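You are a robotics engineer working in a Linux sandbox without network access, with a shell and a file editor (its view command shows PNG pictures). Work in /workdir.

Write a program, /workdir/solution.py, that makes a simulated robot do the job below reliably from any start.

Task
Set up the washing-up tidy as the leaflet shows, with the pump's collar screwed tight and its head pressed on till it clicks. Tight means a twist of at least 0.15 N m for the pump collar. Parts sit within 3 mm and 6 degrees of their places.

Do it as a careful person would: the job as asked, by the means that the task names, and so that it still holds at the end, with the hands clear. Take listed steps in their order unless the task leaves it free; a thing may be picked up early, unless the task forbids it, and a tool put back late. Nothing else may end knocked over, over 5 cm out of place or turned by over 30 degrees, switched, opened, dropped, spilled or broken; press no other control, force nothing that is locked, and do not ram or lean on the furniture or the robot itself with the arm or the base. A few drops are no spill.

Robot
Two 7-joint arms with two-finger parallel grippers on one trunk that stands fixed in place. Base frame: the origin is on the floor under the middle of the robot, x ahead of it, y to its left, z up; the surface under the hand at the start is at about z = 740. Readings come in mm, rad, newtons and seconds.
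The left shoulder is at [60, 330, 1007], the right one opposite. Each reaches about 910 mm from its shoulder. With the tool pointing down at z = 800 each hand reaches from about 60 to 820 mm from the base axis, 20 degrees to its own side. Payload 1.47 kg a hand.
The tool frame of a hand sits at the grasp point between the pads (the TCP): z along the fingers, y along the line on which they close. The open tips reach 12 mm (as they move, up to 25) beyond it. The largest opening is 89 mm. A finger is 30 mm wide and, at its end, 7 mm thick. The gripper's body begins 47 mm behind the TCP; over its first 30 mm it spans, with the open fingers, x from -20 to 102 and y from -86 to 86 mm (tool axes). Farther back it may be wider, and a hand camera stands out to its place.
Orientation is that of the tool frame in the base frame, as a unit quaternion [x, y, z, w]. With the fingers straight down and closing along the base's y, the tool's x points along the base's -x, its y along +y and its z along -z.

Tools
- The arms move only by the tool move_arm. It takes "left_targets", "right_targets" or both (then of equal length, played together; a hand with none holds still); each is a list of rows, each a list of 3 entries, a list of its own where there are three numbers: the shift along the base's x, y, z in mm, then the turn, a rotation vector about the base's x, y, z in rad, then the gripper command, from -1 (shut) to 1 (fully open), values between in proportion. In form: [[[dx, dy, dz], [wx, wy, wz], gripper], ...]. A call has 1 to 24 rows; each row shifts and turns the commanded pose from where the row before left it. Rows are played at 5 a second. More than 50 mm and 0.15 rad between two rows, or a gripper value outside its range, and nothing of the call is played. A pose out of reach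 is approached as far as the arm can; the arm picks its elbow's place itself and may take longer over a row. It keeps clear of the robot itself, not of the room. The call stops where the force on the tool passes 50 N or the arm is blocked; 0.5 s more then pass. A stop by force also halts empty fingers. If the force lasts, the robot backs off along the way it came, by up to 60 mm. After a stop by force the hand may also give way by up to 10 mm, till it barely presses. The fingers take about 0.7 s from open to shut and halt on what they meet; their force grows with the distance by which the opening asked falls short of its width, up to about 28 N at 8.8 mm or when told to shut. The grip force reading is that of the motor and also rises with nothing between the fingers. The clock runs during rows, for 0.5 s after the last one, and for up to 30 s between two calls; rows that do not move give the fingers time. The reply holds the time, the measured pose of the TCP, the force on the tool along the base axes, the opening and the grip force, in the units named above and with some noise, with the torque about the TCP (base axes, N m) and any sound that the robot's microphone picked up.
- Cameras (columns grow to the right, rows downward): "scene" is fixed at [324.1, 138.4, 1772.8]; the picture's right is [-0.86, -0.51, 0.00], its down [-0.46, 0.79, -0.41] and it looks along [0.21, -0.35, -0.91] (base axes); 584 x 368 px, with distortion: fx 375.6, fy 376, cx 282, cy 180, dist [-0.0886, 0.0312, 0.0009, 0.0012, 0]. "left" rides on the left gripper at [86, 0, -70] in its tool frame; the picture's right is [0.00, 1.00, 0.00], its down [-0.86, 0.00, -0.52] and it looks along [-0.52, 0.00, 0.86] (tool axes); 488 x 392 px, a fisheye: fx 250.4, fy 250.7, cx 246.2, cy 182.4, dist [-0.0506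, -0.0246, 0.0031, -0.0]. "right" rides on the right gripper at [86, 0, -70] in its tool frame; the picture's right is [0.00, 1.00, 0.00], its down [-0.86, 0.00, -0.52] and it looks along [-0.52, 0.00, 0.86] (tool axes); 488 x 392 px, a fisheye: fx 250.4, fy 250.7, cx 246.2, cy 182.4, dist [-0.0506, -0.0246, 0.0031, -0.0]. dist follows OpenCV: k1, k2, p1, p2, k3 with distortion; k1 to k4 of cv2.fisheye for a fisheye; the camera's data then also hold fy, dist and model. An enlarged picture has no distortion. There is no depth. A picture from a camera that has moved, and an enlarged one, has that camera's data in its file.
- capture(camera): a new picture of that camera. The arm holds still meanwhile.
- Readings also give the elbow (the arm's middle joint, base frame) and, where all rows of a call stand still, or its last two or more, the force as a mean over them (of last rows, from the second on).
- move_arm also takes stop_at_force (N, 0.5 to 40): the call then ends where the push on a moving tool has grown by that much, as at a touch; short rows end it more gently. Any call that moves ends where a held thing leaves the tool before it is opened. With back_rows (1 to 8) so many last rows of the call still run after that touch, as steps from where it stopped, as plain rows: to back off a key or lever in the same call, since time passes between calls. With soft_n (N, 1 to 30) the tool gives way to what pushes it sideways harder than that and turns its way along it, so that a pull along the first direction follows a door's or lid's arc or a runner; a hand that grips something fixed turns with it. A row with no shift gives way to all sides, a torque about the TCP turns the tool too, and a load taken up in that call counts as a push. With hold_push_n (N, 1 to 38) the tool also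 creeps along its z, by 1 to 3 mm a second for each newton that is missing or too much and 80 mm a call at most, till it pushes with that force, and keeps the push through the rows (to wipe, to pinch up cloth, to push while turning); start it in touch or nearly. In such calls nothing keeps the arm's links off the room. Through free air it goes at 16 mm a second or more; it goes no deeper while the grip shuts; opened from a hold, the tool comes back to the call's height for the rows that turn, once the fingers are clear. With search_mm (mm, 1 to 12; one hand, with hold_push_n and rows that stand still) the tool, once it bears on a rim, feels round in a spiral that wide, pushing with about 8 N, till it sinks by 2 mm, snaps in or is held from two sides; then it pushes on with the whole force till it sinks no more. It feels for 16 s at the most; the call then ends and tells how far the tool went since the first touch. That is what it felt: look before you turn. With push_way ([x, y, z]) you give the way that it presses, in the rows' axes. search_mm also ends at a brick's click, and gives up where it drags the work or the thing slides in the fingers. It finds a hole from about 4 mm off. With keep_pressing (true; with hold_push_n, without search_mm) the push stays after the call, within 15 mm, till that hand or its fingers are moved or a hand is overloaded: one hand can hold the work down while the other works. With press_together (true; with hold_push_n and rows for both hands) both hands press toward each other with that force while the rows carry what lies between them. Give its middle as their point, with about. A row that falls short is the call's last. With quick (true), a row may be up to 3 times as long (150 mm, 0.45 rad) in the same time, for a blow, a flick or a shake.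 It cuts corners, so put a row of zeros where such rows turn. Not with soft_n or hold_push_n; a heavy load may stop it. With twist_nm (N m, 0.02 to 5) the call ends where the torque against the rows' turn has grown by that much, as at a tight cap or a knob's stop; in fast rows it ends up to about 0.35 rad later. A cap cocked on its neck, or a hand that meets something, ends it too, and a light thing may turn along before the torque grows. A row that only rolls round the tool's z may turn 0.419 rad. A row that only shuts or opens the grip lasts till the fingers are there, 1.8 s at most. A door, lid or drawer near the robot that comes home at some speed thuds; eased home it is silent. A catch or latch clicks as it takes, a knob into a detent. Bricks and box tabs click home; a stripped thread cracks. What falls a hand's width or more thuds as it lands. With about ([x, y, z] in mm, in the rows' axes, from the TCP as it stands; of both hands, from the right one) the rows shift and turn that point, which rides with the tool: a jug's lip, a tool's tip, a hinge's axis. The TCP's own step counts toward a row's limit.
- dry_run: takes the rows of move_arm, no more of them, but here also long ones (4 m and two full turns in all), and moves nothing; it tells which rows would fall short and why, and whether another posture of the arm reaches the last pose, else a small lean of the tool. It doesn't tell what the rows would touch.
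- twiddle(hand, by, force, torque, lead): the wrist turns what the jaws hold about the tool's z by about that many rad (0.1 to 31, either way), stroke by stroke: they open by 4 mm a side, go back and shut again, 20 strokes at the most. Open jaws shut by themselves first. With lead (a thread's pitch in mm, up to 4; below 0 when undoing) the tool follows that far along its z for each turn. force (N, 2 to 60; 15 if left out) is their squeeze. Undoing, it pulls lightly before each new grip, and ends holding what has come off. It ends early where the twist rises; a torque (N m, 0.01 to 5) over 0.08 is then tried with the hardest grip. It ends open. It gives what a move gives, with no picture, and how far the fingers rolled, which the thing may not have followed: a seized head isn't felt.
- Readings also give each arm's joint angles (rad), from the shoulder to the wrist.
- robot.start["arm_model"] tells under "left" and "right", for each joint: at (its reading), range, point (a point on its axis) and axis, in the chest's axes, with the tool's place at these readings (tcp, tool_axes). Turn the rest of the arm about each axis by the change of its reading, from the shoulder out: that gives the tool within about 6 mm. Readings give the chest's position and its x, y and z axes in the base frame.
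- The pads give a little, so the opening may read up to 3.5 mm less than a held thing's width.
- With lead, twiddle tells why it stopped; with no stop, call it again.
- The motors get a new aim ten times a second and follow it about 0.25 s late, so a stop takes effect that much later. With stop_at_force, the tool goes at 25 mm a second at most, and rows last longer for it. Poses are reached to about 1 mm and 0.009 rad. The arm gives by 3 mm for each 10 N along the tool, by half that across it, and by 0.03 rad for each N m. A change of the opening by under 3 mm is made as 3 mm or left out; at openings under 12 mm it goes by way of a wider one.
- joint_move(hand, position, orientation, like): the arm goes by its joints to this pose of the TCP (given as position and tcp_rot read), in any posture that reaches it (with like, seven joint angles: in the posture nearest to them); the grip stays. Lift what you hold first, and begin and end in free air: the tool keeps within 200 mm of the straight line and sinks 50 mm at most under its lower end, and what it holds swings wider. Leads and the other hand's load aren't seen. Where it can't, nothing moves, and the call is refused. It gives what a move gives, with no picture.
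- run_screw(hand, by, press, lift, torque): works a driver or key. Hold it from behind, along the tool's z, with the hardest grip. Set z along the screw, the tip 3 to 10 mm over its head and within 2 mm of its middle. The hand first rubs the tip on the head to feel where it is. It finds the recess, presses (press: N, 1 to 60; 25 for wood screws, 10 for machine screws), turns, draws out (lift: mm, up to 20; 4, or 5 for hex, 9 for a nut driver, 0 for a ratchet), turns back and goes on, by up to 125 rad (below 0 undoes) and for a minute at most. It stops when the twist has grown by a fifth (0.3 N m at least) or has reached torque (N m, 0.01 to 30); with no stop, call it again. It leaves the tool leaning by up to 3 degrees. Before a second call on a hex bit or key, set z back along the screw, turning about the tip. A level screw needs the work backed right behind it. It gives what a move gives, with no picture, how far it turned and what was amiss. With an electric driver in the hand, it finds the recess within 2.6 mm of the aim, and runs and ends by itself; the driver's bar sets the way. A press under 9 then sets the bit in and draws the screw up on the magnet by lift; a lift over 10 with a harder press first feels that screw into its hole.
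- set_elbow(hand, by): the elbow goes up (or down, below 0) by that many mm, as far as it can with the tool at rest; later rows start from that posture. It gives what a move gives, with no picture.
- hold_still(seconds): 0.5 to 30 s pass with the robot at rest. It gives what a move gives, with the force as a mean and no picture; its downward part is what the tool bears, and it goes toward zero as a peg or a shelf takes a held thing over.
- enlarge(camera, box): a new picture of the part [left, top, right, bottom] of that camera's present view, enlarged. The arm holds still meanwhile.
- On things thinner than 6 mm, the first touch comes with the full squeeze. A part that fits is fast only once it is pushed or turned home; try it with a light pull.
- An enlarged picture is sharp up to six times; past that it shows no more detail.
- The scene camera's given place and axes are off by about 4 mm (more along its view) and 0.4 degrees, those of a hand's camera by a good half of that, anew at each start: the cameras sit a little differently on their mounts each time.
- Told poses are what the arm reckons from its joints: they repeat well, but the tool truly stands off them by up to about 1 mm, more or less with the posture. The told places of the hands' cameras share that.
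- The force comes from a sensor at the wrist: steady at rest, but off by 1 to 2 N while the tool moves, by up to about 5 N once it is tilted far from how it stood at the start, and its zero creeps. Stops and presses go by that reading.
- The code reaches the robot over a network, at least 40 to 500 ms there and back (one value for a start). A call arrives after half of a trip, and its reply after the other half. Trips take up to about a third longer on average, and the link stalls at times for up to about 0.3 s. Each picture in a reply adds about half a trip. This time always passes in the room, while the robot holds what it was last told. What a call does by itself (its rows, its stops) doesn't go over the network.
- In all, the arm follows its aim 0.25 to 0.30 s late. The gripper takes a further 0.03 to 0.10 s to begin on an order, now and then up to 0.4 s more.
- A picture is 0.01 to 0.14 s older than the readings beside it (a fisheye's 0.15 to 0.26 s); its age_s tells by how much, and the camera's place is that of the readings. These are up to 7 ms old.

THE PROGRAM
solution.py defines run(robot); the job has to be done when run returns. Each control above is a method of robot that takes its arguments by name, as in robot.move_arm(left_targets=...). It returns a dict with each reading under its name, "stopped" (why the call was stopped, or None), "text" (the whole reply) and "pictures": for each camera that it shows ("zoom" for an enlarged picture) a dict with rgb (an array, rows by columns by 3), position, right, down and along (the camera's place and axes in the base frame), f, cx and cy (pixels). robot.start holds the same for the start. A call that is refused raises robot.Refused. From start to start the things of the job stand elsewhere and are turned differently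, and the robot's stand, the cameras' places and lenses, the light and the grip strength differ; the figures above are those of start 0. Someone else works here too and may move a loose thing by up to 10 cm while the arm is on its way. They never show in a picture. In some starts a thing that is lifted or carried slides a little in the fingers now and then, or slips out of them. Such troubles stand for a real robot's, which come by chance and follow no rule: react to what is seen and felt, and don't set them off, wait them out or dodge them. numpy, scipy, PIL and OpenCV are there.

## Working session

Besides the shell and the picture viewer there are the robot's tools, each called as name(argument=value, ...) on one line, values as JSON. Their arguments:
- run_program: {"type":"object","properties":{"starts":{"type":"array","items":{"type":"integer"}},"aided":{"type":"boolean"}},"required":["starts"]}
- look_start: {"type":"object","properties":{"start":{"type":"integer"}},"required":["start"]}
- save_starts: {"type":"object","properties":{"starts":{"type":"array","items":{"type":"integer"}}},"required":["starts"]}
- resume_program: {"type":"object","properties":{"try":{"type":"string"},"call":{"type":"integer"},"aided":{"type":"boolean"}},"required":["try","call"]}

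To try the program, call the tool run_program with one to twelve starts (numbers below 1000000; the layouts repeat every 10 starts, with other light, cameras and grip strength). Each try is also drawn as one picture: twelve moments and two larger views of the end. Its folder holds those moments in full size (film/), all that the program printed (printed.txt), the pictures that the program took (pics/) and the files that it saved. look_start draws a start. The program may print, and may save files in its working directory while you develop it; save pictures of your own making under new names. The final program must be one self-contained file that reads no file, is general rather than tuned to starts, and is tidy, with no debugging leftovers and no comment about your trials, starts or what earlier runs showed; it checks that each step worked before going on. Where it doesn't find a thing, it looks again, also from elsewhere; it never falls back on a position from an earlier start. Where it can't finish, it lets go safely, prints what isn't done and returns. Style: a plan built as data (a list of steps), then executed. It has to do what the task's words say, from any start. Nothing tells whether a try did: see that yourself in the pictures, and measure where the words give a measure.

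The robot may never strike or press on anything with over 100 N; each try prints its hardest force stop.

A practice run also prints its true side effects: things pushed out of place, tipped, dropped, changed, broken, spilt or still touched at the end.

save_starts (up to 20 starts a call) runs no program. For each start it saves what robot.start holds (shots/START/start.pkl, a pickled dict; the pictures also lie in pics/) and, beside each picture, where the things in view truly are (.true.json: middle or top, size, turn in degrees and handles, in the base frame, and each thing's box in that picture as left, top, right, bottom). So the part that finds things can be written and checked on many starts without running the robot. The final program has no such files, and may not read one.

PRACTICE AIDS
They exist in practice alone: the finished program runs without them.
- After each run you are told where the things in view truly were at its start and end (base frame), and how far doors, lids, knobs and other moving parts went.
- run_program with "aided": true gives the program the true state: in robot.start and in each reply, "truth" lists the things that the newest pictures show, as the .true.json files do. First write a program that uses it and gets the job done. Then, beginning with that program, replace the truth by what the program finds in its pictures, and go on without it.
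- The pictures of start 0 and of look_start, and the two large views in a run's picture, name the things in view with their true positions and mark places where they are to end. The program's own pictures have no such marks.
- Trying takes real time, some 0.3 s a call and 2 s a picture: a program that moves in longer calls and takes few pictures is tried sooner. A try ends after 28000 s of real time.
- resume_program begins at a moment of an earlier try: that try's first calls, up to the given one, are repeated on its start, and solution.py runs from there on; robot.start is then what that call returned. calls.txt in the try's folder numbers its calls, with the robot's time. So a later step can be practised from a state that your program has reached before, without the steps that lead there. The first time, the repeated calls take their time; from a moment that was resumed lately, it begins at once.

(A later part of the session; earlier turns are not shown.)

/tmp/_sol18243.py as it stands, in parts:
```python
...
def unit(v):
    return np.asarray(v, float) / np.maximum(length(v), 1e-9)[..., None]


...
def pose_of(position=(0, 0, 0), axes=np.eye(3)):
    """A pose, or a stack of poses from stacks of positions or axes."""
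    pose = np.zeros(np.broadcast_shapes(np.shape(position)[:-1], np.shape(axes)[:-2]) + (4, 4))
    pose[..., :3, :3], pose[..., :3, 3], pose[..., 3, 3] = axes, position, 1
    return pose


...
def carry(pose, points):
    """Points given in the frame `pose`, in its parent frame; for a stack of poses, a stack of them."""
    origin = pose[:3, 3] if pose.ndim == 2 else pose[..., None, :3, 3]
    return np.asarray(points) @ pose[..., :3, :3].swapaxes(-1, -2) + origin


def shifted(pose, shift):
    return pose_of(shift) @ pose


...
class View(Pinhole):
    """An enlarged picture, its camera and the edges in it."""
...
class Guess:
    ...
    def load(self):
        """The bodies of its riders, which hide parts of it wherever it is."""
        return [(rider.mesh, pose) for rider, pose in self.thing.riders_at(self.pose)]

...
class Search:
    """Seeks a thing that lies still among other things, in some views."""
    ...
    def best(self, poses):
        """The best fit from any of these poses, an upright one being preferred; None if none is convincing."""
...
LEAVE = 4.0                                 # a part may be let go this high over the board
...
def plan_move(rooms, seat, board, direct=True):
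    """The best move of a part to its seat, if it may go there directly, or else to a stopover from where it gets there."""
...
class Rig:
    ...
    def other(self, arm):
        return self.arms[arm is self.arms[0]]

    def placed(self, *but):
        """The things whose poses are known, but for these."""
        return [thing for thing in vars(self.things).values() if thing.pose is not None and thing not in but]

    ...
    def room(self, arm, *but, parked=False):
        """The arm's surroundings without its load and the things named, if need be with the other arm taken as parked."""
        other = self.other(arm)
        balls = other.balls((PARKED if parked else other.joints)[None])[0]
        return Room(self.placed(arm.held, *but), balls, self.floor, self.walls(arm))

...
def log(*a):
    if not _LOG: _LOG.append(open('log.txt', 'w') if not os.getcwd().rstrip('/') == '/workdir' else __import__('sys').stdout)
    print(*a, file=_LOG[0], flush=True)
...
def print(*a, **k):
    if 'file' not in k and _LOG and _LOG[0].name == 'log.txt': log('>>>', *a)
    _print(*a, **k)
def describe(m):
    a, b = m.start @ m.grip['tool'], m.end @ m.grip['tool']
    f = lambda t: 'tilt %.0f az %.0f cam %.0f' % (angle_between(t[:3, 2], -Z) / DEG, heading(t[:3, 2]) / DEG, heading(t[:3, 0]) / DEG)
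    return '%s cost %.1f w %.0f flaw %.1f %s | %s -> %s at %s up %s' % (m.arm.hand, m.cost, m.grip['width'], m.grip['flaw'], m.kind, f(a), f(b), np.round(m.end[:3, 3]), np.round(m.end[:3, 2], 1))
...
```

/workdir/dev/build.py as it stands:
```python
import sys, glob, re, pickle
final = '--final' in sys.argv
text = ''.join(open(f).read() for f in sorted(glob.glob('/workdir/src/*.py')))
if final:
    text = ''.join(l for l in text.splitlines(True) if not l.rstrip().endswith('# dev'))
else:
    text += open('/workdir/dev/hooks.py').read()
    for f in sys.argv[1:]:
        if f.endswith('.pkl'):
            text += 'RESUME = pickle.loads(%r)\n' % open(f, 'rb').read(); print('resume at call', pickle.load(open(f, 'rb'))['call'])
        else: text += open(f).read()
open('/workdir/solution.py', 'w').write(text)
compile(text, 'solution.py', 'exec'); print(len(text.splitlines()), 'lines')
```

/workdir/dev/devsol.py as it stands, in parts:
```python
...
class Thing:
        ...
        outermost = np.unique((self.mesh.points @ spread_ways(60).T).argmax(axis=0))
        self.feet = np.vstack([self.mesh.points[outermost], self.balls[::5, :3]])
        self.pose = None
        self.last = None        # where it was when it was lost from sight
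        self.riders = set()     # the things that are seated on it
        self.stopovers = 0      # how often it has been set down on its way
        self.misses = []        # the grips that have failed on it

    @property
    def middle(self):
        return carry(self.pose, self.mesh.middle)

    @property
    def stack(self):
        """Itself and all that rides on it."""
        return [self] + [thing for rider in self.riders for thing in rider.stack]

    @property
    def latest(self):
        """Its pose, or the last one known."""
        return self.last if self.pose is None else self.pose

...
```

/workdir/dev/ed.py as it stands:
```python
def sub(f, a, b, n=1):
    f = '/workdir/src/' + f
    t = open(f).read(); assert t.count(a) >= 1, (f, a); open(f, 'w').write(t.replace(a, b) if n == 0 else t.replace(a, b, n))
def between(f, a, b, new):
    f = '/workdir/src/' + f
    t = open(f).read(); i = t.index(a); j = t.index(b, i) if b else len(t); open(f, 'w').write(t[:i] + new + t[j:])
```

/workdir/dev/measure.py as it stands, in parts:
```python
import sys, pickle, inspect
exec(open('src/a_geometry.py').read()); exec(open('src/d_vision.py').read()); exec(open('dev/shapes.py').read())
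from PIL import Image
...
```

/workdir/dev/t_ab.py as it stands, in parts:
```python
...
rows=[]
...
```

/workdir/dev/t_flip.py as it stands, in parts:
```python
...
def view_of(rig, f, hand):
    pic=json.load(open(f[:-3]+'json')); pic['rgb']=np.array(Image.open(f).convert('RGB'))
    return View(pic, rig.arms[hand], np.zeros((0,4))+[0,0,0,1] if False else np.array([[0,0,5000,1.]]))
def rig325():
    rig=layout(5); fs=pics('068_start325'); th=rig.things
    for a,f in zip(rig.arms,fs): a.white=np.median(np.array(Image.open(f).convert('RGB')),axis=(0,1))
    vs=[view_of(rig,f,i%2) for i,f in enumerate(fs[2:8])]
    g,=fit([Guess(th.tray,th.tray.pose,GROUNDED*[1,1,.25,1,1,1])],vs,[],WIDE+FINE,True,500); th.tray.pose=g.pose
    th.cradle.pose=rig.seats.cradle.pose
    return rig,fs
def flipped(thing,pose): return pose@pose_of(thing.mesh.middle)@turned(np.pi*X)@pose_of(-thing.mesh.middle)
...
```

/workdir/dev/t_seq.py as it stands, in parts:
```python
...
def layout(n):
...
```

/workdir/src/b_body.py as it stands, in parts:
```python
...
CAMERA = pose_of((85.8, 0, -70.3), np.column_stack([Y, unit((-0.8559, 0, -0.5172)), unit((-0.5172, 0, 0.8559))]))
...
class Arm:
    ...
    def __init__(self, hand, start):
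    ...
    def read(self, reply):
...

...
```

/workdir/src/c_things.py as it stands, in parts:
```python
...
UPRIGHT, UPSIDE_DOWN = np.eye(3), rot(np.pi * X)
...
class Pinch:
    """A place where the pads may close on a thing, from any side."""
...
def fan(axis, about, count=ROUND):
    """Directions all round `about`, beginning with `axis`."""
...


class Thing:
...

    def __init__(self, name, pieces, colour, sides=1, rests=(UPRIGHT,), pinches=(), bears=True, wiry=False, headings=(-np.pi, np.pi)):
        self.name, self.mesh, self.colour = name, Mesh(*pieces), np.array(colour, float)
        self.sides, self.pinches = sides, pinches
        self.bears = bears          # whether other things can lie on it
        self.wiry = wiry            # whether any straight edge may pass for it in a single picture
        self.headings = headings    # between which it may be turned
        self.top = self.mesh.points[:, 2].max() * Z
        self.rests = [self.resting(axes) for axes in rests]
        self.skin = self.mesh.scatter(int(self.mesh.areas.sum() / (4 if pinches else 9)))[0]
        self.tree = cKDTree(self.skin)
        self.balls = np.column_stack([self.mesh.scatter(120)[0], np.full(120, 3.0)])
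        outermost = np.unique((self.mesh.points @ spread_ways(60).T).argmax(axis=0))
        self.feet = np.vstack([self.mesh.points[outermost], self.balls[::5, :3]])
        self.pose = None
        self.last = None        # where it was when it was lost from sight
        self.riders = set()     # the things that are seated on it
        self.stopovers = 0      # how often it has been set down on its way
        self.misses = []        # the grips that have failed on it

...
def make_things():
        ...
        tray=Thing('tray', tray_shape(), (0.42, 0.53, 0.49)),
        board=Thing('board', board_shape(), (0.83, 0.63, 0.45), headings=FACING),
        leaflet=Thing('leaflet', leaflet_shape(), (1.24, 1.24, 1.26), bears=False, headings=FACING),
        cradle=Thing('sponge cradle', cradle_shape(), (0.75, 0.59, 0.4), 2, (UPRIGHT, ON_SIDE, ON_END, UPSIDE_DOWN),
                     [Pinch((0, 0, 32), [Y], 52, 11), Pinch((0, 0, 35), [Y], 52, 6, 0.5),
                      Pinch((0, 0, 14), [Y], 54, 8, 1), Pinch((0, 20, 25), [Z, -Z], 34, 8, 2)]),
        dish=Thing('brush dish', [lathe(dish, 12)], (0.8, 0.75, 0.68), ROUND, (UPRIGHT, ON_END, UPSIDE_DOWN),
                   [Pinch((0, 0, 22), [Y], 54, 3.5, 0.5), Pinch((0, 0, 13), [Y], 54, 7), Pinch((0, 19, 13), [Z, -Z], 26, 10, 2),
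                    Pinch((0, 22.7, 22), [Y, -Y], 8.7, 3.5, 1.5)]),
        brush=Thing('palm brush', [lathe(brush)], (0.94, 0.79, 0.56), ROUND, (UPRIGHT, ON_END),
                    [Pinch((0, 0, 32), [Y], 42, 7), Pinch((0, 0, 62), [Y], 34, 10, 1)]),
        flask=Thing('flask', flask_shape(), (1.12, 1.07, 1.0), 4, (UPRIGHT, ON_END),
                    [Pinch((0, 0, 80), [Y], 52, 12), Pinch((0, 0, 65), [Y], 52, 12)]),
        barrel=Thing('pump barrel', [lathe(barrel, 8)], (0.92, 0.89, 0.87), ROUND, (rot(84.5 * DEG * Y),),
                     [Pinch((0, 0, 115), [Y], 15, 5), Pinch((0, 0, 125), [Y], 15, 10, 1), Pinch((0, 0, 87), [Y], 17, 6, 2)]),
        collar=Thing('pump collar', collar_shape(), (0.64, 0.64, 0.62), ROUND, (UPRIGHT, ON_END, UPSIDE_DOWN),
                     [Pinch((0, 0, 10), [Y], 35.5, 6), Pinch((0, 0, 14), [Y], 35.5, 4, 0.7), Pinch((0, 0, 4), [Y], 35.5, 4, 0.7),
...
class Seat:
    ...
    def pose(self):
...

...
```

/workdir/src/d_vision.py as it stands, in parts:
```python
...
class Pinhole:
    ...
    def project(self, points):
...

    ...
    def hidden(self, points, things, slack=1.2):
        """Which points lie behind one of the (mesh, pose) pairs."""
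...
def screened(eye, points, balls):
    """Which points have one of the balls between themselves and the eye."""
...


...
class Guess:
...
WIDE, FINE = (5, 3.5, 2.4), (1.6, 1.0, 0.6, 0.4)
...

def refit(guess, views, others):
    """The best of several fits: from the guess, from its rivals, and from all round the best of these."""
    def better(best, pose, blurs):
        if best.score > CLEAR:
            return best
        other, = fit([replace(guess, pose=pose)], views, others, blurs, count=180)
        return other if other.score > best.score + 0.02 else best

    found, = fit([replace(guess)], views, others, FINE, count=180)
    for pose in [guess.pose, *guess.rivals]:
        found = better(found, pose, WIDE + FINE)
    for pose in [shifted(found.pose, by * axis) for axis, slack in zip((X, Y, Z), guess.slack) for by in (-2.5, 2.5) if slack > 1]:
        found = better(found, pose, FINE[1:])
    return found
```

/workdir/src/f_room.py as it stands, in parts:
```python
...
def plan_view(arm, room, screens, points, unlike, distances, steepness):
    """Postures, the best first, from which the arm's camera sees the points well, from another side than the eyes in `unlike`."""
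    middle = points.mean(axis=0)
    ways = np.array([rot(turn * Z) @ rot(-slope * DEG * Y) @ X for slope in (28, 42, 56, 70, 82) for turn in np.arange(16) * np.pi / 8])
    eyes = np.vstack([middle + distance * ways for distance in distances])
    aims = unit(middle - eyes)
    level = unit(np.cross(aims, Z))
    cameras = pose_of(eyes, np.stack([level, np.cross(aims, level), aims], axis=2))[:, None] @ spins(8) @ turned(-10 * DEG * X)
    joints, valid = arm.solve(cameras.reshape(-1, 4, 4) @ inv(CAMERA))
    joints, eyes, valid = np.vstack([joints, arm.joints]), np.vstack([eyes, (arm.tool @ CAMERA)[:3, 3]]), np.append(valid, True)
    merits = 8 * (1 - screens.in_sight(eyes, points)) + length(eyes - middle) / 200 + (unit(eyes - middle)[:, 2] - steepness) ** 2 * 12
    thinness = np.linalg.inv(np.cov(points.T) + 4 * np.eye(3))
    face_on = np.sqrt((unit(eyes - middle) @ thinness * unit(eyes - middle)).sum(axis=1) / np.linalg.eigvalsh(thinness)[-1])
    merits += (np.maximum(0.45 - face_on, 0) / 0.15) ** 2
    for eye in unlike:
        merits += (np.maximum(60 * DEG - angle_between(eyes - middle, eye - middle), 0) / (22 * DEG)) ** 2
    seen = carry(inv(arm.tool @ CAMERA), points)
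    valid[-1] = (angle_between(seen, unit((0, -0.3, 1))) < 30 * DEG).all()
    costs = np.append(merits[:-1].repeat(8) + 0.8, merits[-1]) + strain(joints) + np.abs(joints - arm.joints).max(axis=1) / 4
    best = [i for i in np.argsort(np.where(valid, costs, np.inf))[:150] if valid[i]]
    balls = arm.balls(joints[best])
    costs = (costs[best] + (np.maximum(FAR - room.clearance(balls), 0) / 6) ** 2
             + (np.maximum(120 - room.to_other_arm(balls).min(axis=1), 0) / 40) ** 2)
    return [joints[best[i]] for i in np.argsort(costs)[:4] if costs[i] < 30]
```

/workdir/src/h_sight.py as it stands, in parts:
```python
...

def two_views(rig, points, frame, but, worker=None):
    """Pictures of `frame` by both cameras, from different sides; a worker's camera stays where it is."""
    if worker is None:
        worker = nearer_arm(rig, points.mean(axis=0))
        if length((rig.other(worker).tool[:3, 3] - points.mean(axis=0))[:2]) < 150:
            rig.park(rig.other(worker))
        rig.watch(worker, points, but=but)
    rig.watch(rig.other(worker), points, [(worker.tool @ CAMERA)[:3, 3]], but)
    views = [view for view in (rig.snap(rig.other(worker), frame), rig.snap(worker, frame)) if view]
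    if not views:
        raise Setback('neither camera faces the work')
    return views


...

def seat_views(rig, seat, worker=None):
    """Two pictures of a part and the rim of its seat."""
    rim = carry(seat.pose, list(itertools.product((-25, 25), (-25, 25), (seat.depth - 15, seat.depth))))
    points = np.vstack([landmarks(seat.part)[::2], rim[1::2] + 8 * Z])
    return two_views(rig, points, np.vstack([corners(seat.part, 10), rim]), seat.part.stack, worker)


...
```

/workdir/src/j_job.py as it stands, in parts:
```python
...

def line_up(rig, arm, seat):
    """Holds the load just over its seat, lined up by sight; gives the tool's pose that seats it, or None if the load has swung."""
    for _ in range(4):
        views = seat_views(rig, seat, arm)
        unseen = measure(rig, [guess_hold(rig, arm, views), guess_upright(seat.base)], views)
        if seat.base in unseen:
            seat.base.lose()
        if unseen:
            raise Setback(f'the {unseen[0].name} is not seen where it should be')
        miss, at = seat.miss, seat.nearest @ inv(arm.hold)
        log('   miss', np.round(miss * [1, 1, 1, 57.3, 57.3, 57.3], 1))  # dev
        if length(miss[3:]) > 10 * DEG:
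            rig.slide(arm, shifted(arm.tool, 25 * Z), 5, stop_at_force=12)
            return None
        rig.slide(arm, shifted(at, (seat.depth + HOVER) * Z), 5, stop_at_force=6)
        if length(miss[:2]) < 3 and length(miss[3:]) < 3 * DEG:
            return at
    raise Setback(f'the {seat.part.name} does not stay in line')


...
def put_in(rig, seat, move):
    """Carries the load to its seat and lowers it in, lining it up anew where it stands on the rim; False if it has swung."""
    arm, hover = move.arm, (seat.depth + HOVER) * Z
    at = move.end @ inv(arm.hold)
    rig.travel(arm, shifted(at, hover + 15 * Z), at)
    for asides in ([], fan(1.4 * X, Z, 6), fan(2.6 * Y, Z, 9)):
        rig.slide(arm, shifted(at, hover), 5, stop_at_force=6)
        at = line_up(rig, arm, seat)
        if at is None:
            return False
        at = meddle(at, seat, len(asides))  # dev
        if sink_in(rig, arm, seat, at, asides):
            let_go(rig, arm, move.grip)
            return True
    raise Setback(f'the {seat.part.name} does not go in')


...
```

```bash
cd /workdir && export OMP_NUM_THREADS=1 OPENBLAS_NUM_THREADS=1 && python3 - <<'E'
exec(open('dev/ed.py').read())
sub('c_things.py', '''    def __init__(self, name, pieces, colour, sides=1, rests=(UPRIGHT,), pinches=(), bears=True, wiry=False, headings=(-np.pi, np.pi)):
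''', '''    def __init__(self, name, pieces, colour, sides=1, rests=(UPRIGHT,), pinches=(), bears=True, wiry=False, lip=None,
                 headings=(-np.pi, np.pi)):
''')
sub('c_things.py', '''        self.headings = headings ''', '''        self.lip = lip              # for a cup whose two ends have the same outline: the radius of its mouth
        self.headings = headings ''')
sub('c_things.py', '''Pinch((0, 22.7, 22), [Y, -Y], 8.7, 3.5, 1.5)]),''', '''Pinch((0, 22.7, 22), [Y, -Y], 8.7, 3.5, 1.5), Pinch((0, 0, 4), [Y], 54, 3.5, 1.5)], lip=24),''')
sub('d_vision.py', '''def refit(guess, views, others):
''', '''def hollowness(cup, pose, views, others):
    """How many points round a cup's mouth show a step in brightness at the lip, less how many show a plain face."""
    rings, votes = carry(pose, cup.top + np.vstack([fan(radius * X, Z, 36) for radius in (cup.lip, cup.lip - 3)])), 0
    for view in views:
        if unit(view.eye - rings.mean(axis=0)) @ pose[:3, 2] > 0.3:
            pixels = view.project(rings)[0]
            shown = view.inside(pixels) & ~screened(view.eye, rings, view.balls) & ~view.hidden(rings, others)
            lip, inside = np.log(cv2.remap(view.rgb, np.float32(pixels.reshape(2, -1, 2)), None, cv2.INTER_LINEAR).sum(axis=2) + 9)
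            votes += np.sign(np.abs(lip - inside) - 0.055)[shown.reshape(2, -1).all(axis=0)].sum()
    return votes


def right_way_round(guess, views, others):
    """The guess, turned over where it has taken the bottom of a cup for its mouth."""
    thing, over = guess.thing, guess.pose @ pose_of(guess.thing.top, UPSIDE_DOWN)
    if thing.lip and hollowness(thing, over, views, others) > hollowness(thing, guess.pose, views, others) + 10:
        return replace(guess, pose=over)
    return guess


def refit(guess, views, others):
''')
sub('d_vision.py', '''        found = better(found, pose, FINE[1:])
    return found''', '''        found = better(found, pose, FINE[1:])
    return right_way_round(found, views, others)''')
sub('h_sight.py', '''def two_views(rig, points, frame, but, worker=None):
    """Pictures of `frame` by both cameras, from different sides; a worker's camera stays where it is."""''', '''def two_views(rig, points, frame, but, worker=None, unlike=()):
    """Pictures of `frame` by both cameras, from different sides; a worker's camera stays, the other shuns the eyes in `unlike`."""''')
sub('h_sight.py', '''points, [(worker.tool @ CAMERA)[:3, 3]], but)''', '''points, [worker.eye, *unlike], but)''')
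sub('h_sight.py', '''def seat_views(rig, seat, worker=None):''', '''def seat_views(rig, seat, worker=None, unlike=()):''')
sub('h_sight.py', '''seat.part.stack, worker)''', '''seat.part.stack, worker, unlike)''')
sub('f_room.py', '''np.vstack([eyes, (arm.tool @ CAMERA)[:3, 3]])''', '''np.vstack([eyes, arm.eye])''')
sub('j_job.py', '''def line_up(rig, arm, seat):''', '''def line_up(rig, arm, seat, unlike):''')
sub('j_job.py', '''        views = seat_views(rig, seat, arm)
''', '''        views = seat_views(rig, seat, arm, unlike)
''')
sub('j_job.py', '''    """Carries the load to its seat and lowers it in, lining it up anew where it stands on the rim; False if it has swung."""
''', '''    """Carries the load to its seat and lowers it in; False if it has swung.

    Where it stands on the rim, it is lined up anew, the last time by a look from another side.
    """
''')
sub('j_job.py', '''    for asides in ([], fan(1.4 * X, Z, 6), fan(2.6 * Y, Z, 9)):''', '''    for asides, last in (([], False), (fan(1.4 * X, Z, 6), False), (fan(2.6 * Y, Z, 9), True)):''')
sub('j_job.py', '''        at = line_up(rig, arm, seat)''', '''        at = line_up(rig, arm, seat, [rig.other(arm).eye] if last else [])''')
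E
sed -n '/^class Arm/,/def tools/p' src/b_body.py; grep -n "@ CAMERA)\[:3, 3\]" src/*.py
```

```text
class Arm:
    """One arm: its kinematics, its last readings and what it holds."""

    def __init__(self, hand, start):
        model = start['arm_model'][hand]
        chest = pose_of(start['chest position'], np.transpose(start['chest axes']))
        self.hand, self.lens = hand, start['pictures'][hand]
        self.zero = np.array(model['at'])
        self.pivots, self.axes = carry(chest, model['point']), unit(model['axis']) @ chest[:3, :3].T
        self.zero_tool = chest @ pose_of(model['tcp'], rot(rotvec_of(np.transpose(model['tool_axes']))))
        shoulder, _, upper, elbow, wrist = self.pivots[:5]
        forearm = self.axes[4] * (self.axes[4] @ (elbow - wrist))
        outward = self.axes * np.sign(shoulder[1])
        bulge = wrist + 80 * outward[5]
        self.limbs = {1: ball_row(shoulder - 60 * outward[1], upper, 75),
                      3: np.vstack([ball_row(elbow - 40 * outward[3], elbow + 60 * outward[3], 65),
                                    ball_row(wrist + forearm, wrist + 0.6 * forearm, 60)]),
                      4: np.vstack([ball_row(wrist + 0.55 * forearm, bulge + 0.25 * forearm, 52),
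                                    ball_row(bulge + 0.25 * forearm, bulge, 48)]),
                      5: np.vstack([ball_row(bulge, wrist - 25 * outward[5], 50), ball_row(wrist, backed(self.zero_tool, 250)[:3, 3], 52)])}
        self.mount = np.eye(4)      # where the camera truly sits, in the frame of its told pose
        self.white = None           # the bench's colour to this camera
        self.order = 1.0            # the gripper's standing command
        self.held = None            # the thing in the fingers
        self.hold = None            # its pose in the tool's frame
        self.grip = None            # the grip with which it was taken
        self.source = None          # the tool's pose when it was taken
        self.read(start)

    def read(self, reply):
        self.tool = pose_of(reply[f'{self.hand}_position'], Rotation.from_quat(reply[f'{self.hand}_tcp_rot']).as_matrix())
        self.joints = np.array(reply[f'{self.hand}_joint angles'])
        self.opening = reply[f'{self.hand}_opening']
        self.force = np.array(reply[f'{self.hand}_wrist_force'])
        if self.held:
            self.held.pose = self.tool @ self.hold

    def links(self, joints):
        """For each row of joint angles, how each link has moved from the model's posture."""
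        turns = rot(((joints - self.zero)[..., None] * self.axes).reshape(-1, 3)).reshape(-1, 7, 3, 3)
        links = pose_of(self.pivots - (turns @ self.pivots[..., None])[..., 0], turns)
        for i in range(1, 7):
            links[:, i] = links[:, i - 1] @ links[:, i]
        return links

    def tools(self, joints):
```

```bash
cd /workdir && export OMP_NUM_THREADS=1 OPENBLAS_NUM_THREADS=1 && python3 - <<'E'
exec(open('dev/ed.py').read())
sub('b_body.py', '''    def read(self, reply):
''', '''    @property
    def eye(self):
        return (self.tool @ CAMERA)[:3, 3]

    def read(self, reply):
''')
E
cat > dev/t_flip4.py <<'E'
exec(open('/workdir/dev/t_flip.py').read())
if sys.argv[1]=='0':
    rig,fs=rig325(); dish=rig.things.dish
    for k in (38,44,46,50,56):
        vs=[view_of(rig,fs[k],0),view_of(rig,fs[k+1],1)]
        for p in pickle.load(open('/tmp/flip%d.pkl'%k,'rb')):
            s=Search(dish,vs,rig.placed(dish)); print(k,p[:3,2],'->',s.best([p]).pose[:3,2],hollowness(dish,p,vs,[]),hollowness(dish,flipped(dish,p),vs,[]))
    rig=layout(5); th=rig.things; seat=rig.seats.dish; th.cradle.pose=rig.seats.cradle.pose
    for name,pose in (('in pocket',flipped(th.dish,seat.pose)),('on board',flipped(th.dish,pose_of((605,-313,750))))):
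        th.dish.pose=pose; print(name)
        for _ in range(5):
            t0=time.time(); m=plan_move({arm: rig.room(arm, seat.part, parked=True) for arm in rig.arms}, seat, th.board)
            print('   ',describe(m) if m.kind else None,'%.0fs'%(time.time()-t0))
            if m.kind!='set down': break
            th.dish.pose=shifted(m.end,-LEAVE*Z)
else:
  rig=layout(0); arms={a.hand:a for a in rig.arms}; dish=rig.things.dish; rows=[]
  for f in sorted(glob.glob('/workdir/runs/0[3-6]*/log.txt')):
    for k,bad in re.findall(r'\[(\d+)\]( BAD)? brush dish mid',open(f).read()):
        p=f[:-7]+'fits/%03d.pkl'%int(k)
        if not os.path.exists(p): continue
        d=pickle.load(open(p,'rb'))
        for h,a in arms.items(): a.mount=d['mounts'][h]
        views=[View({**r['pic'],'rgb':cv2.imdecode(r['png'],1)},arms[r['hand']],r['balls'].astype(float)) for r in d['views']]
        others=[(getattr(rig.things,n).mesh,p_) for n,p_ in d['poses'].items() if p_ is not None and n!='dish']
        rows.append((hollowness(dish,d['pose'],views,others)-hollowness(dish,flipped(dish,d['pose']),views,others),f.split('/')[-2],k,bad,round(d['pose'][2,2],2)))
  rows.sort(); print(len(rows),rows[:14])
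E
(python3 dev/t_flip4.py 0 & python3 dev/t_flip4.py 1; wait)
```

```text
38 [0. 0. 1.] -> [0. 0. 1.] 66.0 0
38 [-0.  0. -1.] -> [ 0. -0.  1.] 0 40.0
44 [0.05 1.   0.  ] -> [-0.05 -1.   -0.  ] -10.0 0
44 [-0.06 -1.    0.  ] -> [-0.06 -1.    0.  ] 0 -12.0
46 [0.05 1.   0.  ] -> [0.05 1.   0.  ] -6.0 0
46 [-0.05 -1.   -0.  ] -> [-0.05 -1.   -0.  ] 0 -10.0
50 [-0.  0. -1.] -> [-0.  0. -1.] 0 -60.0
50 [ 0. -0.  1.] -> [-0.  0. -1.] -58.0 0
56 [-0. -0. -1.] -> [-0. -0. -1.] 0 -44.0
56 [-0.  0.  1.] -> [ 0. -0. -1.] -44.0 0
in pocket
    right cost 91.3 w 54 flaw 1.5 set down | tilt 15 az -120 cam 60 -> tilt 75 az 90 cam 90 at [ 606. -333.  781.] up [0. 1. 0.] 4s
    right cost 12.1 w 54 flaw 0.5 set down | tilt 45 az -90 cam -90 -> tilt 45 az 120 cam -60 at [ 606. -320.  754.] up [0. 0. 1.] 5s
    right cost 2.0 w 54 flaw 0.5 seat | tilt 0 az 0 cam -60 -> tilt 0 az 0 cam 90 at [ 598. -172.  759.] up [0. 0. 1.] 2s
on board
    right cost 21.1 w 54 flaw 1.5 set down | tilt 45 az 120 cam -60 -> tilt 45 az -90 cam -90 at [ 606. -307.  781.] up [-0. -1.  0.] 3s
    right cost 9.6 w 54 flaw 0.5 seat | tilt 75 az 90 cam 90 -> tilt 15 az -120 cam 60 at [ 598. -172.  759.] up [0. 0. 1.] 1s
685 [(np.float32(-43.0), '062_start170', '23', ' BAD', np.float64(1.0)), (0, '067_start214', '25', ' BAD', np.float64(0.52)), (0, '067_start214', '26', ' BAD', np.float64(-0.0)), (0, '067_start214', '27', ' BAD', np.float64(0.0)), (0, '067_start214', '37', ' BAD', np.float64(0.3)), (0, '067_start214', '38', ' BAD', np.float64(-0.12)), (np.float32(1.0), '053_start128', '29', '', np.float64(1.0)), (np.float32(5.0), '036_start108', '32', '', np.float64(1.0)), (np.float32(5.0), '060_start158', '29', '', np.float64(1.0)), (np.float32(7.0), '038_start113', '29', '', np.float64(1.0)), (np.float32(7.0), '038_start116',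 '29', '', np.float64(1.0)), (np.float32(9.0), '036_start105', '31', '', np.float64(1.0)), (np.float32(9.0), '056_start140', '31', '', np.float64(1.0)), (np.float32(9.0), '060_start154', '31', '', np.float64(1.0))]
```

```bash
cd /workdir && echo "TRIES = 3" > dev/x_few.py && python3 dev/build.py dev/x_few.py
```

```text
2449 lines
```

run_program(starts=[325,326])

```text
start 325: the program ran to its end; ended at 722 s after 403 calls; force stops 0; side effects: none; picture: runs/069_start325/film.png
truly, at the start (base frame, mm): sponge cradle middle [481.0, -45.0, 767.0], turned -85.0 degrees; brush dish middle [666.0, -305.0, 763.0], turned -90.0 degrees; palm brush middle [745.0, -281.0, 786.0], turned -127.0 degrees; square flask middle [638.0, 88.0, 810.0], turned 23.0 degrees; pump barrel middle [701.0, 95.0, 823.0], turned -90.0 degrees; cloth rail middle [754.0, -100.0, 823.0], turned -90.0 degrees; pump collar middle [711.0, -160.0, 759.0], turned -88.0 degrees; pump head middle [876.0, -21.0, 751.0], turned -7.0 degrees; tidy tray middle [611.0, -90.0, 762.0], turned -90.0 degrees; tidy parts board middle [636.0, -90.0, 767.0], turned -90.0 degrees
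truly, at the end (base frame, mm): sponge cradle middle [599.0, -90.0, 780.0], turned -90.0 degrees; brush dish middle [599.0, -172.0, 772.0], turned 108.0 degrees; palm brush middle [599.0, -172.0, 800.0], turned -147.0 degrees; square flask middle [611.0, -8.0, 819.0], turned 91.0 degrees; pump barrel middle [612.0, -8.0, 843.0], turned -104.0 degrees; cloth rail middle [648.0, -125.0, 828.0], turned -90.0 degrees; pump collar middle [611.0, -8.0, 876.0], turned -111.0 degrees; pump head middle [612.0, -26.0, 913.0], turned -90.0 degrees
The washing-up tidy is set up.

start 326: the program ran to its end; ended at 863 s after 484 calls; force stops 0; side effects: none; picture: runs/069_start326/film.png
truly, at the start (base frame, mm): sponge cradle middle [479.0, -146.0, 771.0], turned -129.0 degrees; brush dish middle [616.0, -155.0, 763.0], turned -90.0 degrees; palm brush middle [689.0, -70.0, 786.0], turned -99.0 degrees; square flask middle [569.0, 290.0, 810.0], turned -84.0 degrees; pump barrel middle [651.0, 245.0, 823.0], turned -90.0 degrees; cloth rail middle [704.0, 50.0, 823.0], turned -90.0 degrees; pump collar middle [707.0, 265.0, 759.0], turned 93.0 degrees; pump head middle [789.0, 45.0, 751.0], turned 120.0 degrees; tidy tray middle [561.0, 60.0, 762.0], turned -90.0 degrees; tidy parts board middle [586.0, 60.0, 767.0], turned -90.0 degrees
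truly, at the end (base frame, mm): sponge cradle middle [549.0, 60.0, 780.0], turned 90.0 degrees; brush dish middle [548.0, -21.0, 772.0], turned 126.0 degrees; palm brush middle [548.0, -22.0, 800.0], turned -137.0 degrees; square flask middle [562.0, 142.0, 819.0], turned -90.0 degrees; pump barrel middle [562.0, 141.0, 843.0], turned -62.0 degrees; cloth rail middle [598.0, 25.0, 828.0], turned 90.0 degrees; pump collar middle [562.0, 142.0, 876.0], turned 48.0 degrees; pump head middle [562.0, 124.0, 914.0], turned -90.0 degrees
The washing-up tidy is set up.
```

```bash
cd /workdir && python3 dev/build.py --final && python3 dev/lint.py; grep -n "# dev\|open(\|pickle\|truth" solution.py; cp solution.py old/final_d.py; rm -rf old/src_d; cp -r src old/src_d; diff old/final_c.py solution.py | grep -c '^[<>]'; grep -n "STEP 7" -A32 runs/069_start326/log.txt | cut -c1-170 | grep -v "push\|ease" | head -30; ls -d runs/*_start4[0-9][0-9] 2>/dev/null
```

```text
2340 lines
unused top: ['run']
stored only: set()
shadows __init__ {'corners'}
shadows hidden {'corners'}
UNDEFINED room {'parked'}
longest line 140 over 140: 0
[]
57
118:STEP 7 press the pump head on till it clicks call 318 t 605.8 cpu 102
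119-  move pump head left cost 9.7 w 24 flaw 0.7 seat | tilt 37 az -76 cam 104 -> tilt 38 az 75 cam -105 at [561. 141. 904.] up [0. 0. 1.]
120-   [56] pump head mid [788.4  44.2 751.4] tilt 0.1 yaw 119.8 score 0.81 C 0.82 [0.8  0.84] share [1. 1.] moved 1.0 {t0 s0.79 C0.79 g221 c0.95 | t0 s0.79 C0.79 g221 c0
121-   gripped 23.7 of 23.5 off [0.8 0.  0.6] force [ 0.1 -0.2  0.4]
122-   [57] pump head mid [788.1  43.4 776.6] tilt 0.7 yaw 119.5 score 0.78 C 0.70 [0.8  0.78] share [0.64 0.92] moved 0.7 
123-  move pump head left cost 5.7 w 24 flaw 0.7 seat | tilt 37 az -75 cam 105 -> tilt 37 az 75 cam -104 at [561. 141. 904.] up [0. 0. 1.]
124-   [58] pump head mid [558.4 122.2 933.7] tilt 0.8 yaw -89.9 score 0.81 C 0.77 [0.85 0.81] share [0.54 0.83] moved 3.3 
125-   [59] pump barrel mid [560.9 140.2 843.9] tilt 0.0 yaw -61.7 score 0.74 C 0.36 [0.73 0.84] share [0.26 0.28] moved 1.0 
126-   miss [  2.6   0.6 -19.2   0.5  -0.6  -0.2]
127-   ! call 354 t 670 move_arm 6 stopped in row 4 (left hand): the force on the tool changed by as much as was asked; the commanded pose now lies on the row's line, as 
128-   bears at [ 0.9 -0.4  7.3 -0.1 -0.1 -0. ] force [-0.6  0.   2.4]
133-   ! call 359 t 677 move_arm   HEARD  snap
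136-   [60] pump head mid [561.9 122.  914.4] tilt 0.7 yaw -90.6 score 0.88 C 0.86 [0.91 0.88] share [1. 1.] moved 0.8 
137-   seated miss [-1.   0.9  0.1  0.4 -0.6  0.5] True askew [0. 0. 0.]
138-STEP 8 point the spout at the cradle call 367 t 686.6 cpu 112
139-STEP 9 stand the cloth rail in its holes call 367 t 686.6 cpu 112
140-  move cloth rail left cost 1.4 w 6 flaw 0.0 seat | tilt 7 az -88 cam -90 -> tilt 8 az 90 cam 90 at [596.  24. 758.] up [0. 0. 1.]
141-   [61] cloth rail mid [703.6  50.2 821.7] tilt 0.4 yaw -89.6 score 0.74 C 0.46 [0.77 0.74] share [0.78 0.95] moved 1.8 {t0 s0.70 C0.56 g401 c0.75 | t1 s0.71 C0.52 g4
142-   gripped 6.0 of 6.0 off [ 0.2 -1.4  1.3] force [ 0.  -1.5  1. ]
143-   [62] cloth rail mid [703.3  50.9 877.5] tilt 0.1 yaw 90.3 score 0.70 C 0.56 [0.75 0.66] share [0.9  0.68] moved 1.2 
144-  move cloth rail left cost 0.2 w 6 flaw 0.0 seat | tilt 7 az -94 cam -90 -> tilt 7 az 86 cam 90 at [596.  24. 758.] up [0. 0. 1.]
145-   [63] cloth rail mid [593.9  23.8 849. ] tilt 0.9 yaw -89.9 score 0.62 C 0.45 [0.6  0.68] share [0.81 0.57] moved 3.2 
146-   [64] tray mid [560.7  58.8 761.6] tilt 0.1 yaw -90.1 score 0.55 C 0.35 [0.72 0.46] share [0.31 0.42] moved 1.7 
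147-   miss [  4.2   1.  -21.1   0.8  -0.4  -0.2]
148-   [65] cloth rail mid [597.7  23.9 852.9] tilt 0.3 yaw -90.3 score 0.66 C 0.37 [0.65 0.71] share [0.82 0.57] moved 0.7 
149-   [66] tray mid [560.7  58.9 761.8] tilt 0.1 yaw -90.0 score 0.57 C 0.44 [0.72 0.46] share [0.39 0.42] moved 0.2 
150-   miss [  0.3   0.  -24.9   0.   -0.3   0.3]
```

run_program(starts=[430,431,432,433,434,435,436,437,438,439])

```text
start 430: the program ran to its end; ended at 807 s after 400 calls; force stops 0; side effects: none; picture: runs/070_start430/film.png
truly, at the start (base frame, mm): sponge cradle middle [460.0, -304.0, 771.0], turned 124.0 degrees; brush dish middle [616.0, -305.0, 763.0], turned -90.0 degrees; palm brush middle [766.0, -261.0, 773.0], turned -93.0 degrees; square flask middle [546.0, 151.0, 810.0], turned -166.0 degrees; pump barrel middle [651.0, 95.0, 823.0], turned -90.0 degrees; cloth rail middle [704.0, -100.0, 823.0], turned -90.0 degrees; pump collar middle [803.0, -93.0, 749.0], turned -58.0 degrees; pump head middle [748.0, 75.0, 751.0], turned -24.0 degrees; tidy tray middle [561.0, -90.0, 762.0], turned -90.0 degrees; tidy parts board middle [586.0, -90.0, 767.0], turned -90.0 degrees
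truly, at the end (base frame, mm): sponge cradle middle [548.0, -89.0, 780.0], turned 90.0 degrees; brush dish middle [549.0, -173.0, 772.0], turned 5.0 degrees; palm brush middle [548.0, -172.0, 800.0], turned 5.0 degrees; square flask middle [561.0, -8.0, 819.0], turned -89.0 degrees; pump barrel middle [561.0, -8.0, 843.0], turned -88.0 degrees; cloth rail middle [598.0, -125.0, 828.0], turned 90.0 degrees; pump collar middle [561.0, -8.0, 876.0], turned -156.0 degrees; pump head middle [561.0, -26.0, 914.0], turned -90.0 degrees
The washing-up tidy is set up.

start 431: the program ran to its end; ended at 846 s after 470 calls; force stops 0; side effects: none; picture: runs/070_start431/film.png
truly, at the start (base frame, mm): sponge cradle middle [492.0, -235.0, 771.0], turned 97.0 degrees; brush dish middle [616.0, -205.0, 763.0], turned -90.0 degrees; palm brush middle [698.0, -176.0, 786.0], turned -84.0 degrees; square flask middle [585.0, 205.0, 810.0], turned -5.0 degrees; pump barrel middle [651.0, 195.0, 823.0], turned -90.0 degrees; cloth rail middle [704.0, 0.0, 823.0], turned -90.0 degrees; pump collar middle [742.0, 175.0, 749.0], turned 40.0 degrees; pump head middle [672.0, 29.0, 761.0], turned 88.0 degrees; tidy tray middle [561.0, 10.0, 762.0], turned -90.0 degrees; tidy parts board middle [586.0, 10.0, 767.0], turned -90.0 degrees
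truly, at the end (base frame, mm): sponge cradle middle [549.0, 11.0, 780.0], turned 90.0 degrees; brush dish middle [549.0, -72.0, 772.0], turned 145.0 degrees; palm brush middle [549.0, -72.0, 800.0], turned 87.0 degrees; square flask middle [561.0, 92.0, 819.0], turned 91.0 degrees; pump barrel middle [561.0, 92.0, 843.0], turned -76.0 degrees; cloth rail middle [598.0, -25.0, 828.0], turned -90.0 degrees; pump collar middle [561.0, 92.0, 876.0], turned 89.0 degrees; pump head middle [561.0, 75.0, 914.0], turned -90.0 degrees
screw the collar on tight: the pump collar is not where it was
stand the cloth rail in its holes: the cloth rail slipped out of the fingers
The washing-up tidy is set up.

start 432: the program ran to its end; ended at 932 s after 520 calls; force stops 0; side effects: none; picture: runs/070_start432/film.png
truly, at the start (base frame, mm): sponge cradle middle [466.0, -341.0, 771.0], turned -111.0 degrees; brush dish middle [601.0, -260.0, 763.0], turned 168.0 degrees; palm brush middle [768.0, -261.0, 779.0], turned -13.0 degrees; square flask middle [561.0, 264.0, 766.0], turned -159.0 degrees; pump barrel middle [651.0, 95.0, 823.0], turned -90.0 degrees; cloth rail middle [704.0, -100.0, 823.0], turned -90.0 degrees; pump collar middle [688.0, -201.0, 759.0], turned 108.0 degrees; pump head middle [666.0, -62.0, 761.0], turned -90.0 degrees; tidy tray middle [561.0, -90.0, 762.0], turned -90.0 degrees; tidy parts board middle [586.0, -90.0, 767.0], turned -90.0 degrees
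truly, at the end (base frame, mm): sponge cradle middle [553.0, -90.0, 780.0], turned -90.0 degrees; brush dish middle [553.0, -172.0, 772.0], turned 51.0 degrees; palm brush middle [554.0, -172.0, 800.0], turned 113.0 degrees; square flask middle [566.0, -8.0, 819.0], turned 1.0 degrees; pump barrel middle [567.0, -9.0, 843.0], turned 0.0 degrees; cloth rail middle [603.0, -125.0, 828.0], turned 90.0 degrees; pump collar middle [566.0, -8.0, 876.0], turned -146.0 degrees; pump head middle [567.0, -26.0, 914.0], turned -90.0 degrees
press the pump head on till it clicks: the fingers missed the pump head
The washing-up tidy is set up.

start 433: the program ran to its end; ended at 710 s after 414 calls; force stops 0; side effects: none; picture: runs/070_start433/film.png
truly, at the start (base frame, mm): sponge cradle middle [427.0, -84.0, 766.0], turned -132.0 degrees; brush dish middle [643.0, -241.0, 763.0], turned 75.0 degrees; palm brush middle [716.0, -176.0, 786.0], turned -117.0 degrees; square flask middle [541.0, 160.0, 810.0], turned -84.0 degrees; pump barrel middle [651.0, 145.0, 823.0], turned -90.0 degrees; cloth rail middle [704.0, -50.0, 823.0], turned -90.0 degrees; pump collar middle [709.0, 119.0, 759.0], turned 129.0 degrees; pump head middle [793.0, 23.0, 751.0], turned -173.0 degrees; tidy tray middle [561.0, -40.0, 762.0], turned -90.0 degrees; tidy parts board middle [586.0, -40.0, 767.0], turned -90.0 degrees
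truly, at the end (base frame, mm): sponge cradle middle [548.0, -40.0, 780.0], turned 90.0 degrees; brush dish middle [549.0, -122.0, 772.0], turned -3.0 degrees; palm brush middle [549.0, -123.0, 800.0], turned -19.0 degrees; square flask middle [561.0, 42.0, 819.0], turned 1.0 degrees; pump barrel middle [561.0, 42.0, 843.0], turned -110.0 degrees; cloth rail middle [598.0, -75.0, 828.0], turned 90.0 degrees; pump collar middle [561.0, 42.0, 876.0], turned 146.0 degrees; pump head middle [561.0, 25.0, 914.0], turned -90.0 degrees
The washing-up tidy is set up.

start 434: the program ran to its end; ended at 913 s after 509 calls; force stops 0; side effects: none; picture: runs/070_start434/film.png
truly, at the start (base frame, mm): sponge cradle middle [538.0, -250.0, 771.0], turned -18.0 degrees; brush dish middle [773.0, 35.0, 753.0], turned 82.0 degrees; palm brush middle [645.0, -180.0, 786.0], turned -32.0 degrees; square flask middle [575.0, 270.0, 810.0], turned -65.0 degrees; pump barrel middle [651.0, 195.0, 823.0], turned -90.0 degrees; cloth rail middle [704.0, 0.0, 823.0], turned -90.0 degrees; pump collar middle [736.0, 138.0, 754.0], turned -104.0 degrees; pump head middle [657.0, 104.0, 761.0], turned -4.0 degrees; red tape gun middle [390.0, 744.0, 769.0], turned 10.0 degrees; brown carton right top flap middle [448.0, 965.0, 744.0], turned to -0.0 degrees (shut 90.0, open 0.0); brown carton right wall middle [366.0, 965.0, 744.0], turned to 2.0 degrees (shut 90.0, open 0.0); tidy tray middle [561.0, 10.0, 762.0], turned -90.0 degrees; brown carton back top flap middle [452.0, 995.0, 751.0], turned to 0.0 degrees (shut 90.0, open 0.0)
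truly, at the end (base frame, mm): sponge cradle middle [548.0, 10.0, 780.0], turned -90.0 degrees; brush dish middle [549.0, -72.0, 772.0], turned 148.0 degrees; palm brush middle [549.0, -72.0, 800.0], turned 102.0 degrees; square flask middle [561.0, 92.0, 819.0], turned 91.0 degrees; pump barrel middle [562.0, 92.0, 843.0], turned -157.0 degrees; cloth rail middle [598.0, -25.0, 828.0], turned -90.0 degrees; pump collar middle [561.0, 92.0, 876.0], turned 100.0 degrees; pump head middle [562.0, 74.0, 914.0], turned -91.0 degrees
truly, parts that move: brown carton right top flap turns from 90 (shut) to 0 (open) degrees: -0 at the start, -0 to -0 on the way, -0 at the end; brown carton right wall turns from 90 (shut) to 0 (open) degrees: 2 at the start, 2 to 2 on the way, 2 at the end; brown carton back top flap turns from 90 (shut) to 0 (open) degrees: 0 at the start, 0 to 0 on the way, 0 at the end
stand the cloth rail in its holes: the cloth rail is not where it was
set the cloth rail upright: the cloth rail has come off
The washing-up tidy is set up.

start 435: the program ran to its end; ended at 781 s after 406 calls; force stops 0; side effects: none; picture: runs/070_start435/film.png
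truly, at the start (base frame, mm): sponge cradle middle [481.0, -45.0, 767.0], turned -85.0 degrees; brush dish middle [666.0, -305.0, 763.0], turned -90.0 degrees; palm brush middle [745.0, -281.0, 786.0], turned -127.0 degrees; square flask middle [638.0, 88.0, 810.0], turned 23.0 degrees; pump barrel middle [701.0, 95.0, 823.0], turned -90.0 degrees; cloth rail middle [754.0, -100.0, 823.0], turned -90.0 degrees; pump collar middle [711.0, -160.0, 759.0], turned -88.0 degrees; pump head middle [876.0, -21.0, 751.0], turned -7.0 degrees; tidy tray middle [611.0, -90.0, 762.0], turned -90.0 degrees; tidy parts board middle [636.0, -90.0, 767.0], turned -90.0 degrees
truly, at the end (base frame, mm): sponge cradle middle [598.0, -89.0, 780.0], turned -90.0 degrees; brush dish middle [599.0, -172.0, 772.0], turned 135.0 degrees; palm brush middle [599.0, -172.0, 800.0], turned -15.0 degrees; square flask middle [611.0, -8.0, 819.0], turned -89.0 degrees; pump barrel middle [611.0, -7.0, 843.0], turned -103.0 degrees; cloth rail middle [648.0, -125.0, 828.0], turned -90.0 degrees; pump collar middle [611.0, -8.0, 876.0], turned 18.0 degrees; pump head middle [611.0, -25.0, 914.0], turned -90.0 degrees
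The washing-up tidy is set up.

start 436: the program ran to its end; ended at 766 s after 455 calls; force stops 0; side effects: none; picture: runs/070_start436/film.png
truly, at the start (base frame, mm): sponge cradle middle [479.0, -146.0, 771.0], turned -129.0 degrees; brush dish middle [616.0, -155.0, 763.0], turned -90.0 degrees; palm brush middle [689.0, -70.0, 786.0], turned -99.0 degrees; square flask middle [569.0, 290.0, 810.0], turned -84.0 degrees; pump barrel middle [651.0, 245.0, 823.0], turned -90.0 degrees; cloth rail middle [704.0, 50.0, 823.0], turned -90.0 degrees; pump collar middle [707.0, 265.0, 759.0], turned 93.0 degrees; pump head middle [789.0, 45.0, 751.0], turned 120.0 degrees; tidy tray middle [561.0, 60.0, 762.0], turned -90.0 degrees
truly, at the end (base frame, mm): sponge cradle middle [548.0, 60.0, 780.0], turned -90.0 degrees; brush dish middle [549.0, -22.0, 772.0], turned -29.0 degrees; palm brush middle [548.0, -22.0, 800.0], turned -92.0 degrees; square flask middle [561.0, 142.0, 819.0], turned 91.0 degrees; pump barrel middle [562.0, 143.0, 843.0], turned 61.0 degrees; cloth rail middle [598.0, 25.0, 828.0], turned 90.0 degrees; pump collar middle [561.0, 142.0, 876.0], turned 123.0 degrees; pump head middle [562.0, 125.0, 914.0], turned -90.0 degrees
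The washing-up tidy is set up.

start 437: the program ran to its end; ended at 937 s after 485 calls; force stops 0; side effects: none; picture: runs/070_start437/film.png
truly, at the start (base frame, mm): sponge cradle middle [424.0, -158.0, 766.0], turned -159.0 degrees; brush dish middle [616.0, -255.0, 763.0], turned -90.0 degrees; palm brush middle [680.0, -238.0, 786.0], turned -85.0 degrees; square flask middle [625.0, 314.0, 766.0], turned 121.0 degrees; pump barrel middle [651.0, 145.0, 823.0], turned -90.0 degrees; cloth rail middle [704.0, -50.0, 823.0], turned -90.0 degrees; pump collar middle [789.0, 20.0, 749.0], turned -152.0 degrees; pump head middle [715.0, 156.0, 761.0], turned -70.0 degrees; tidy tray middle [561.0, -40.0, 762.0], turned -90.0 degrees
truly, at the end (base frame, mm): sponge cradle middle [549.0, -40.0, 780.0], turned -90.0 degrees; brush dish middle [549.0, -121.0, 772.0], turned 35.0 degrees; palm brush middle [548.0, -122.0, 800.0], turned -24.0 degrees; square flask middle [561.0, 42.0, 819.0], turned 91.0 degrees; pump barrel middle [561.0, 42.0, 843.0], turned -163.0 degrees; cloth rail middle [598.0, -75.0, 828.0], turned 90.0 degrees; pump collar middle [561.0, 42.0, 876.0], turned 6.0 degrees; pump head middle [561.0, 25.0, 914.0], turned -90.0 degrees
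stand the brush in its dish: the palm brush slipped out of the fingers
The washing-up tidy is set up.

start 438: the program ran to its end; ended at 828 s after 463 calls; force stops 0; side effects: none; picture: runs/070_start438/film.png
truly, at the start (base frame, mm): sponge cradle middle [489.0, -425.0, 766.0], turned -47.0 degrees; brush dish middle [718.0, -357.0, 763.0], turned 129.0 degrees; palm brush middle [765.0, -246.0, 778.0], turned -94.0 degrees; square flask middle [576.0, 22.0, 810.0], turned -85.0 degrees; pump barrel middle [651.0, 45.0, 823.0], turned -90.0 degrees; cloth rail middle [704.0, -150.0, 823.0], turned -90.0 degrees; pump collar middle [746.0, 65.0, 749.0], turned -171.0 degrees; pump head middle [663.0, -200.0, 761.0], turned 109.0 degrees; tidy tray middle [561.0, -140.0, 762.0], turned -90.0 degrees; tidy parts board middle [586.0, -140.0, 767.0], turned -90.0 degrees
truly, at the end (base frame, mm): sponge cradle middle [549.0, -140.0, 780.0], turned -90.0 degrees; brush dish middle [549.0, -222.0, 772.0], turned 109.0 degrees; palm brush middle [548.0, -221.0, 800.0], turned -4.0 degrees; square flask middle [561.0, -58.0, 819.0], turned 91.0 degrees; pump barrel middle [562.0, -57.0, 843.0], turned 45.0 degrees; cloth rail middle [598.0, -175.0, 828.0], turned -90.0 degrees; pump collar middle [561.0, -58.0, 876.0], turned -31.0 degrees; pump head middle [561.0, -75.0, 914.0], turned -90.0 degrees; tidy tray middle [561.0, -140.0, 762.0], turned -90.0 degrees; red tape gun middle [390.0, 594.0, 769.0], turned 10.0 degrees
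screw the collar on tight: the pump collar is not where it was
The washing-up tidy is set up.

start 439: the program ran to its end; ended at 799 s after 438 calls; force stops 0; side effects: none; picture: runs/070_start439/film.png
truly, at the start (base frame, mm): sponge cradle middle [444.0, 2.0, 770.0], turned -113.0 degrees; brush dish middle [616.0, -205.0, 763.0], turned -90.0 degrees; palm brush middle [671.0, -140.0, 786.0], turned -90.0 degrees; square flask middle [629.0, 370.0, 766.0], turned 75.0 degrees; pump barrel middle [651.0, 195.0, 823.0], turned -90.0 degrees; cloth rail middle [704.0, 0.0, 823.0], turned -90.0 degrees; pump collar middle [709.0, 212.0, 759.0], turned -3.0 degrees; pump head middle [666.0, 37.0, 761.0], turned -90.0 degrees; tidy tray middle [561.0, 10.0, 762.0], turned -90.0 degrees; tidy parts board middle [586.0, 10.0, 767.0], turned -90.0 degrees
truly, at the end (base frame, mm): sponge cradle middle [549.0, 11.0, 780.0], turned 90.0 degrees; brush dish middle [549.0, -71.0, 772.0], turned -112.0 degrees; palm brush middle [549.0, -72.0, 800.0], turned -41.0 degrees; square flask middle [561.0, 92.0, 819.0], turned 91.0 degrees; pump barrel middle [561.0, 92.0, 843.0], turned 140.0 degrees; cloth rail middle [598.0, -25.0, 828.0], turned -90.0 degrees; pump collar middle [561.0, 92.0, 876.0], turned -103.0 degrees; pump head middle [562.0, 74.0, 914.0], turned -90.0 degrees
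The washing-up tidy is set up.
```

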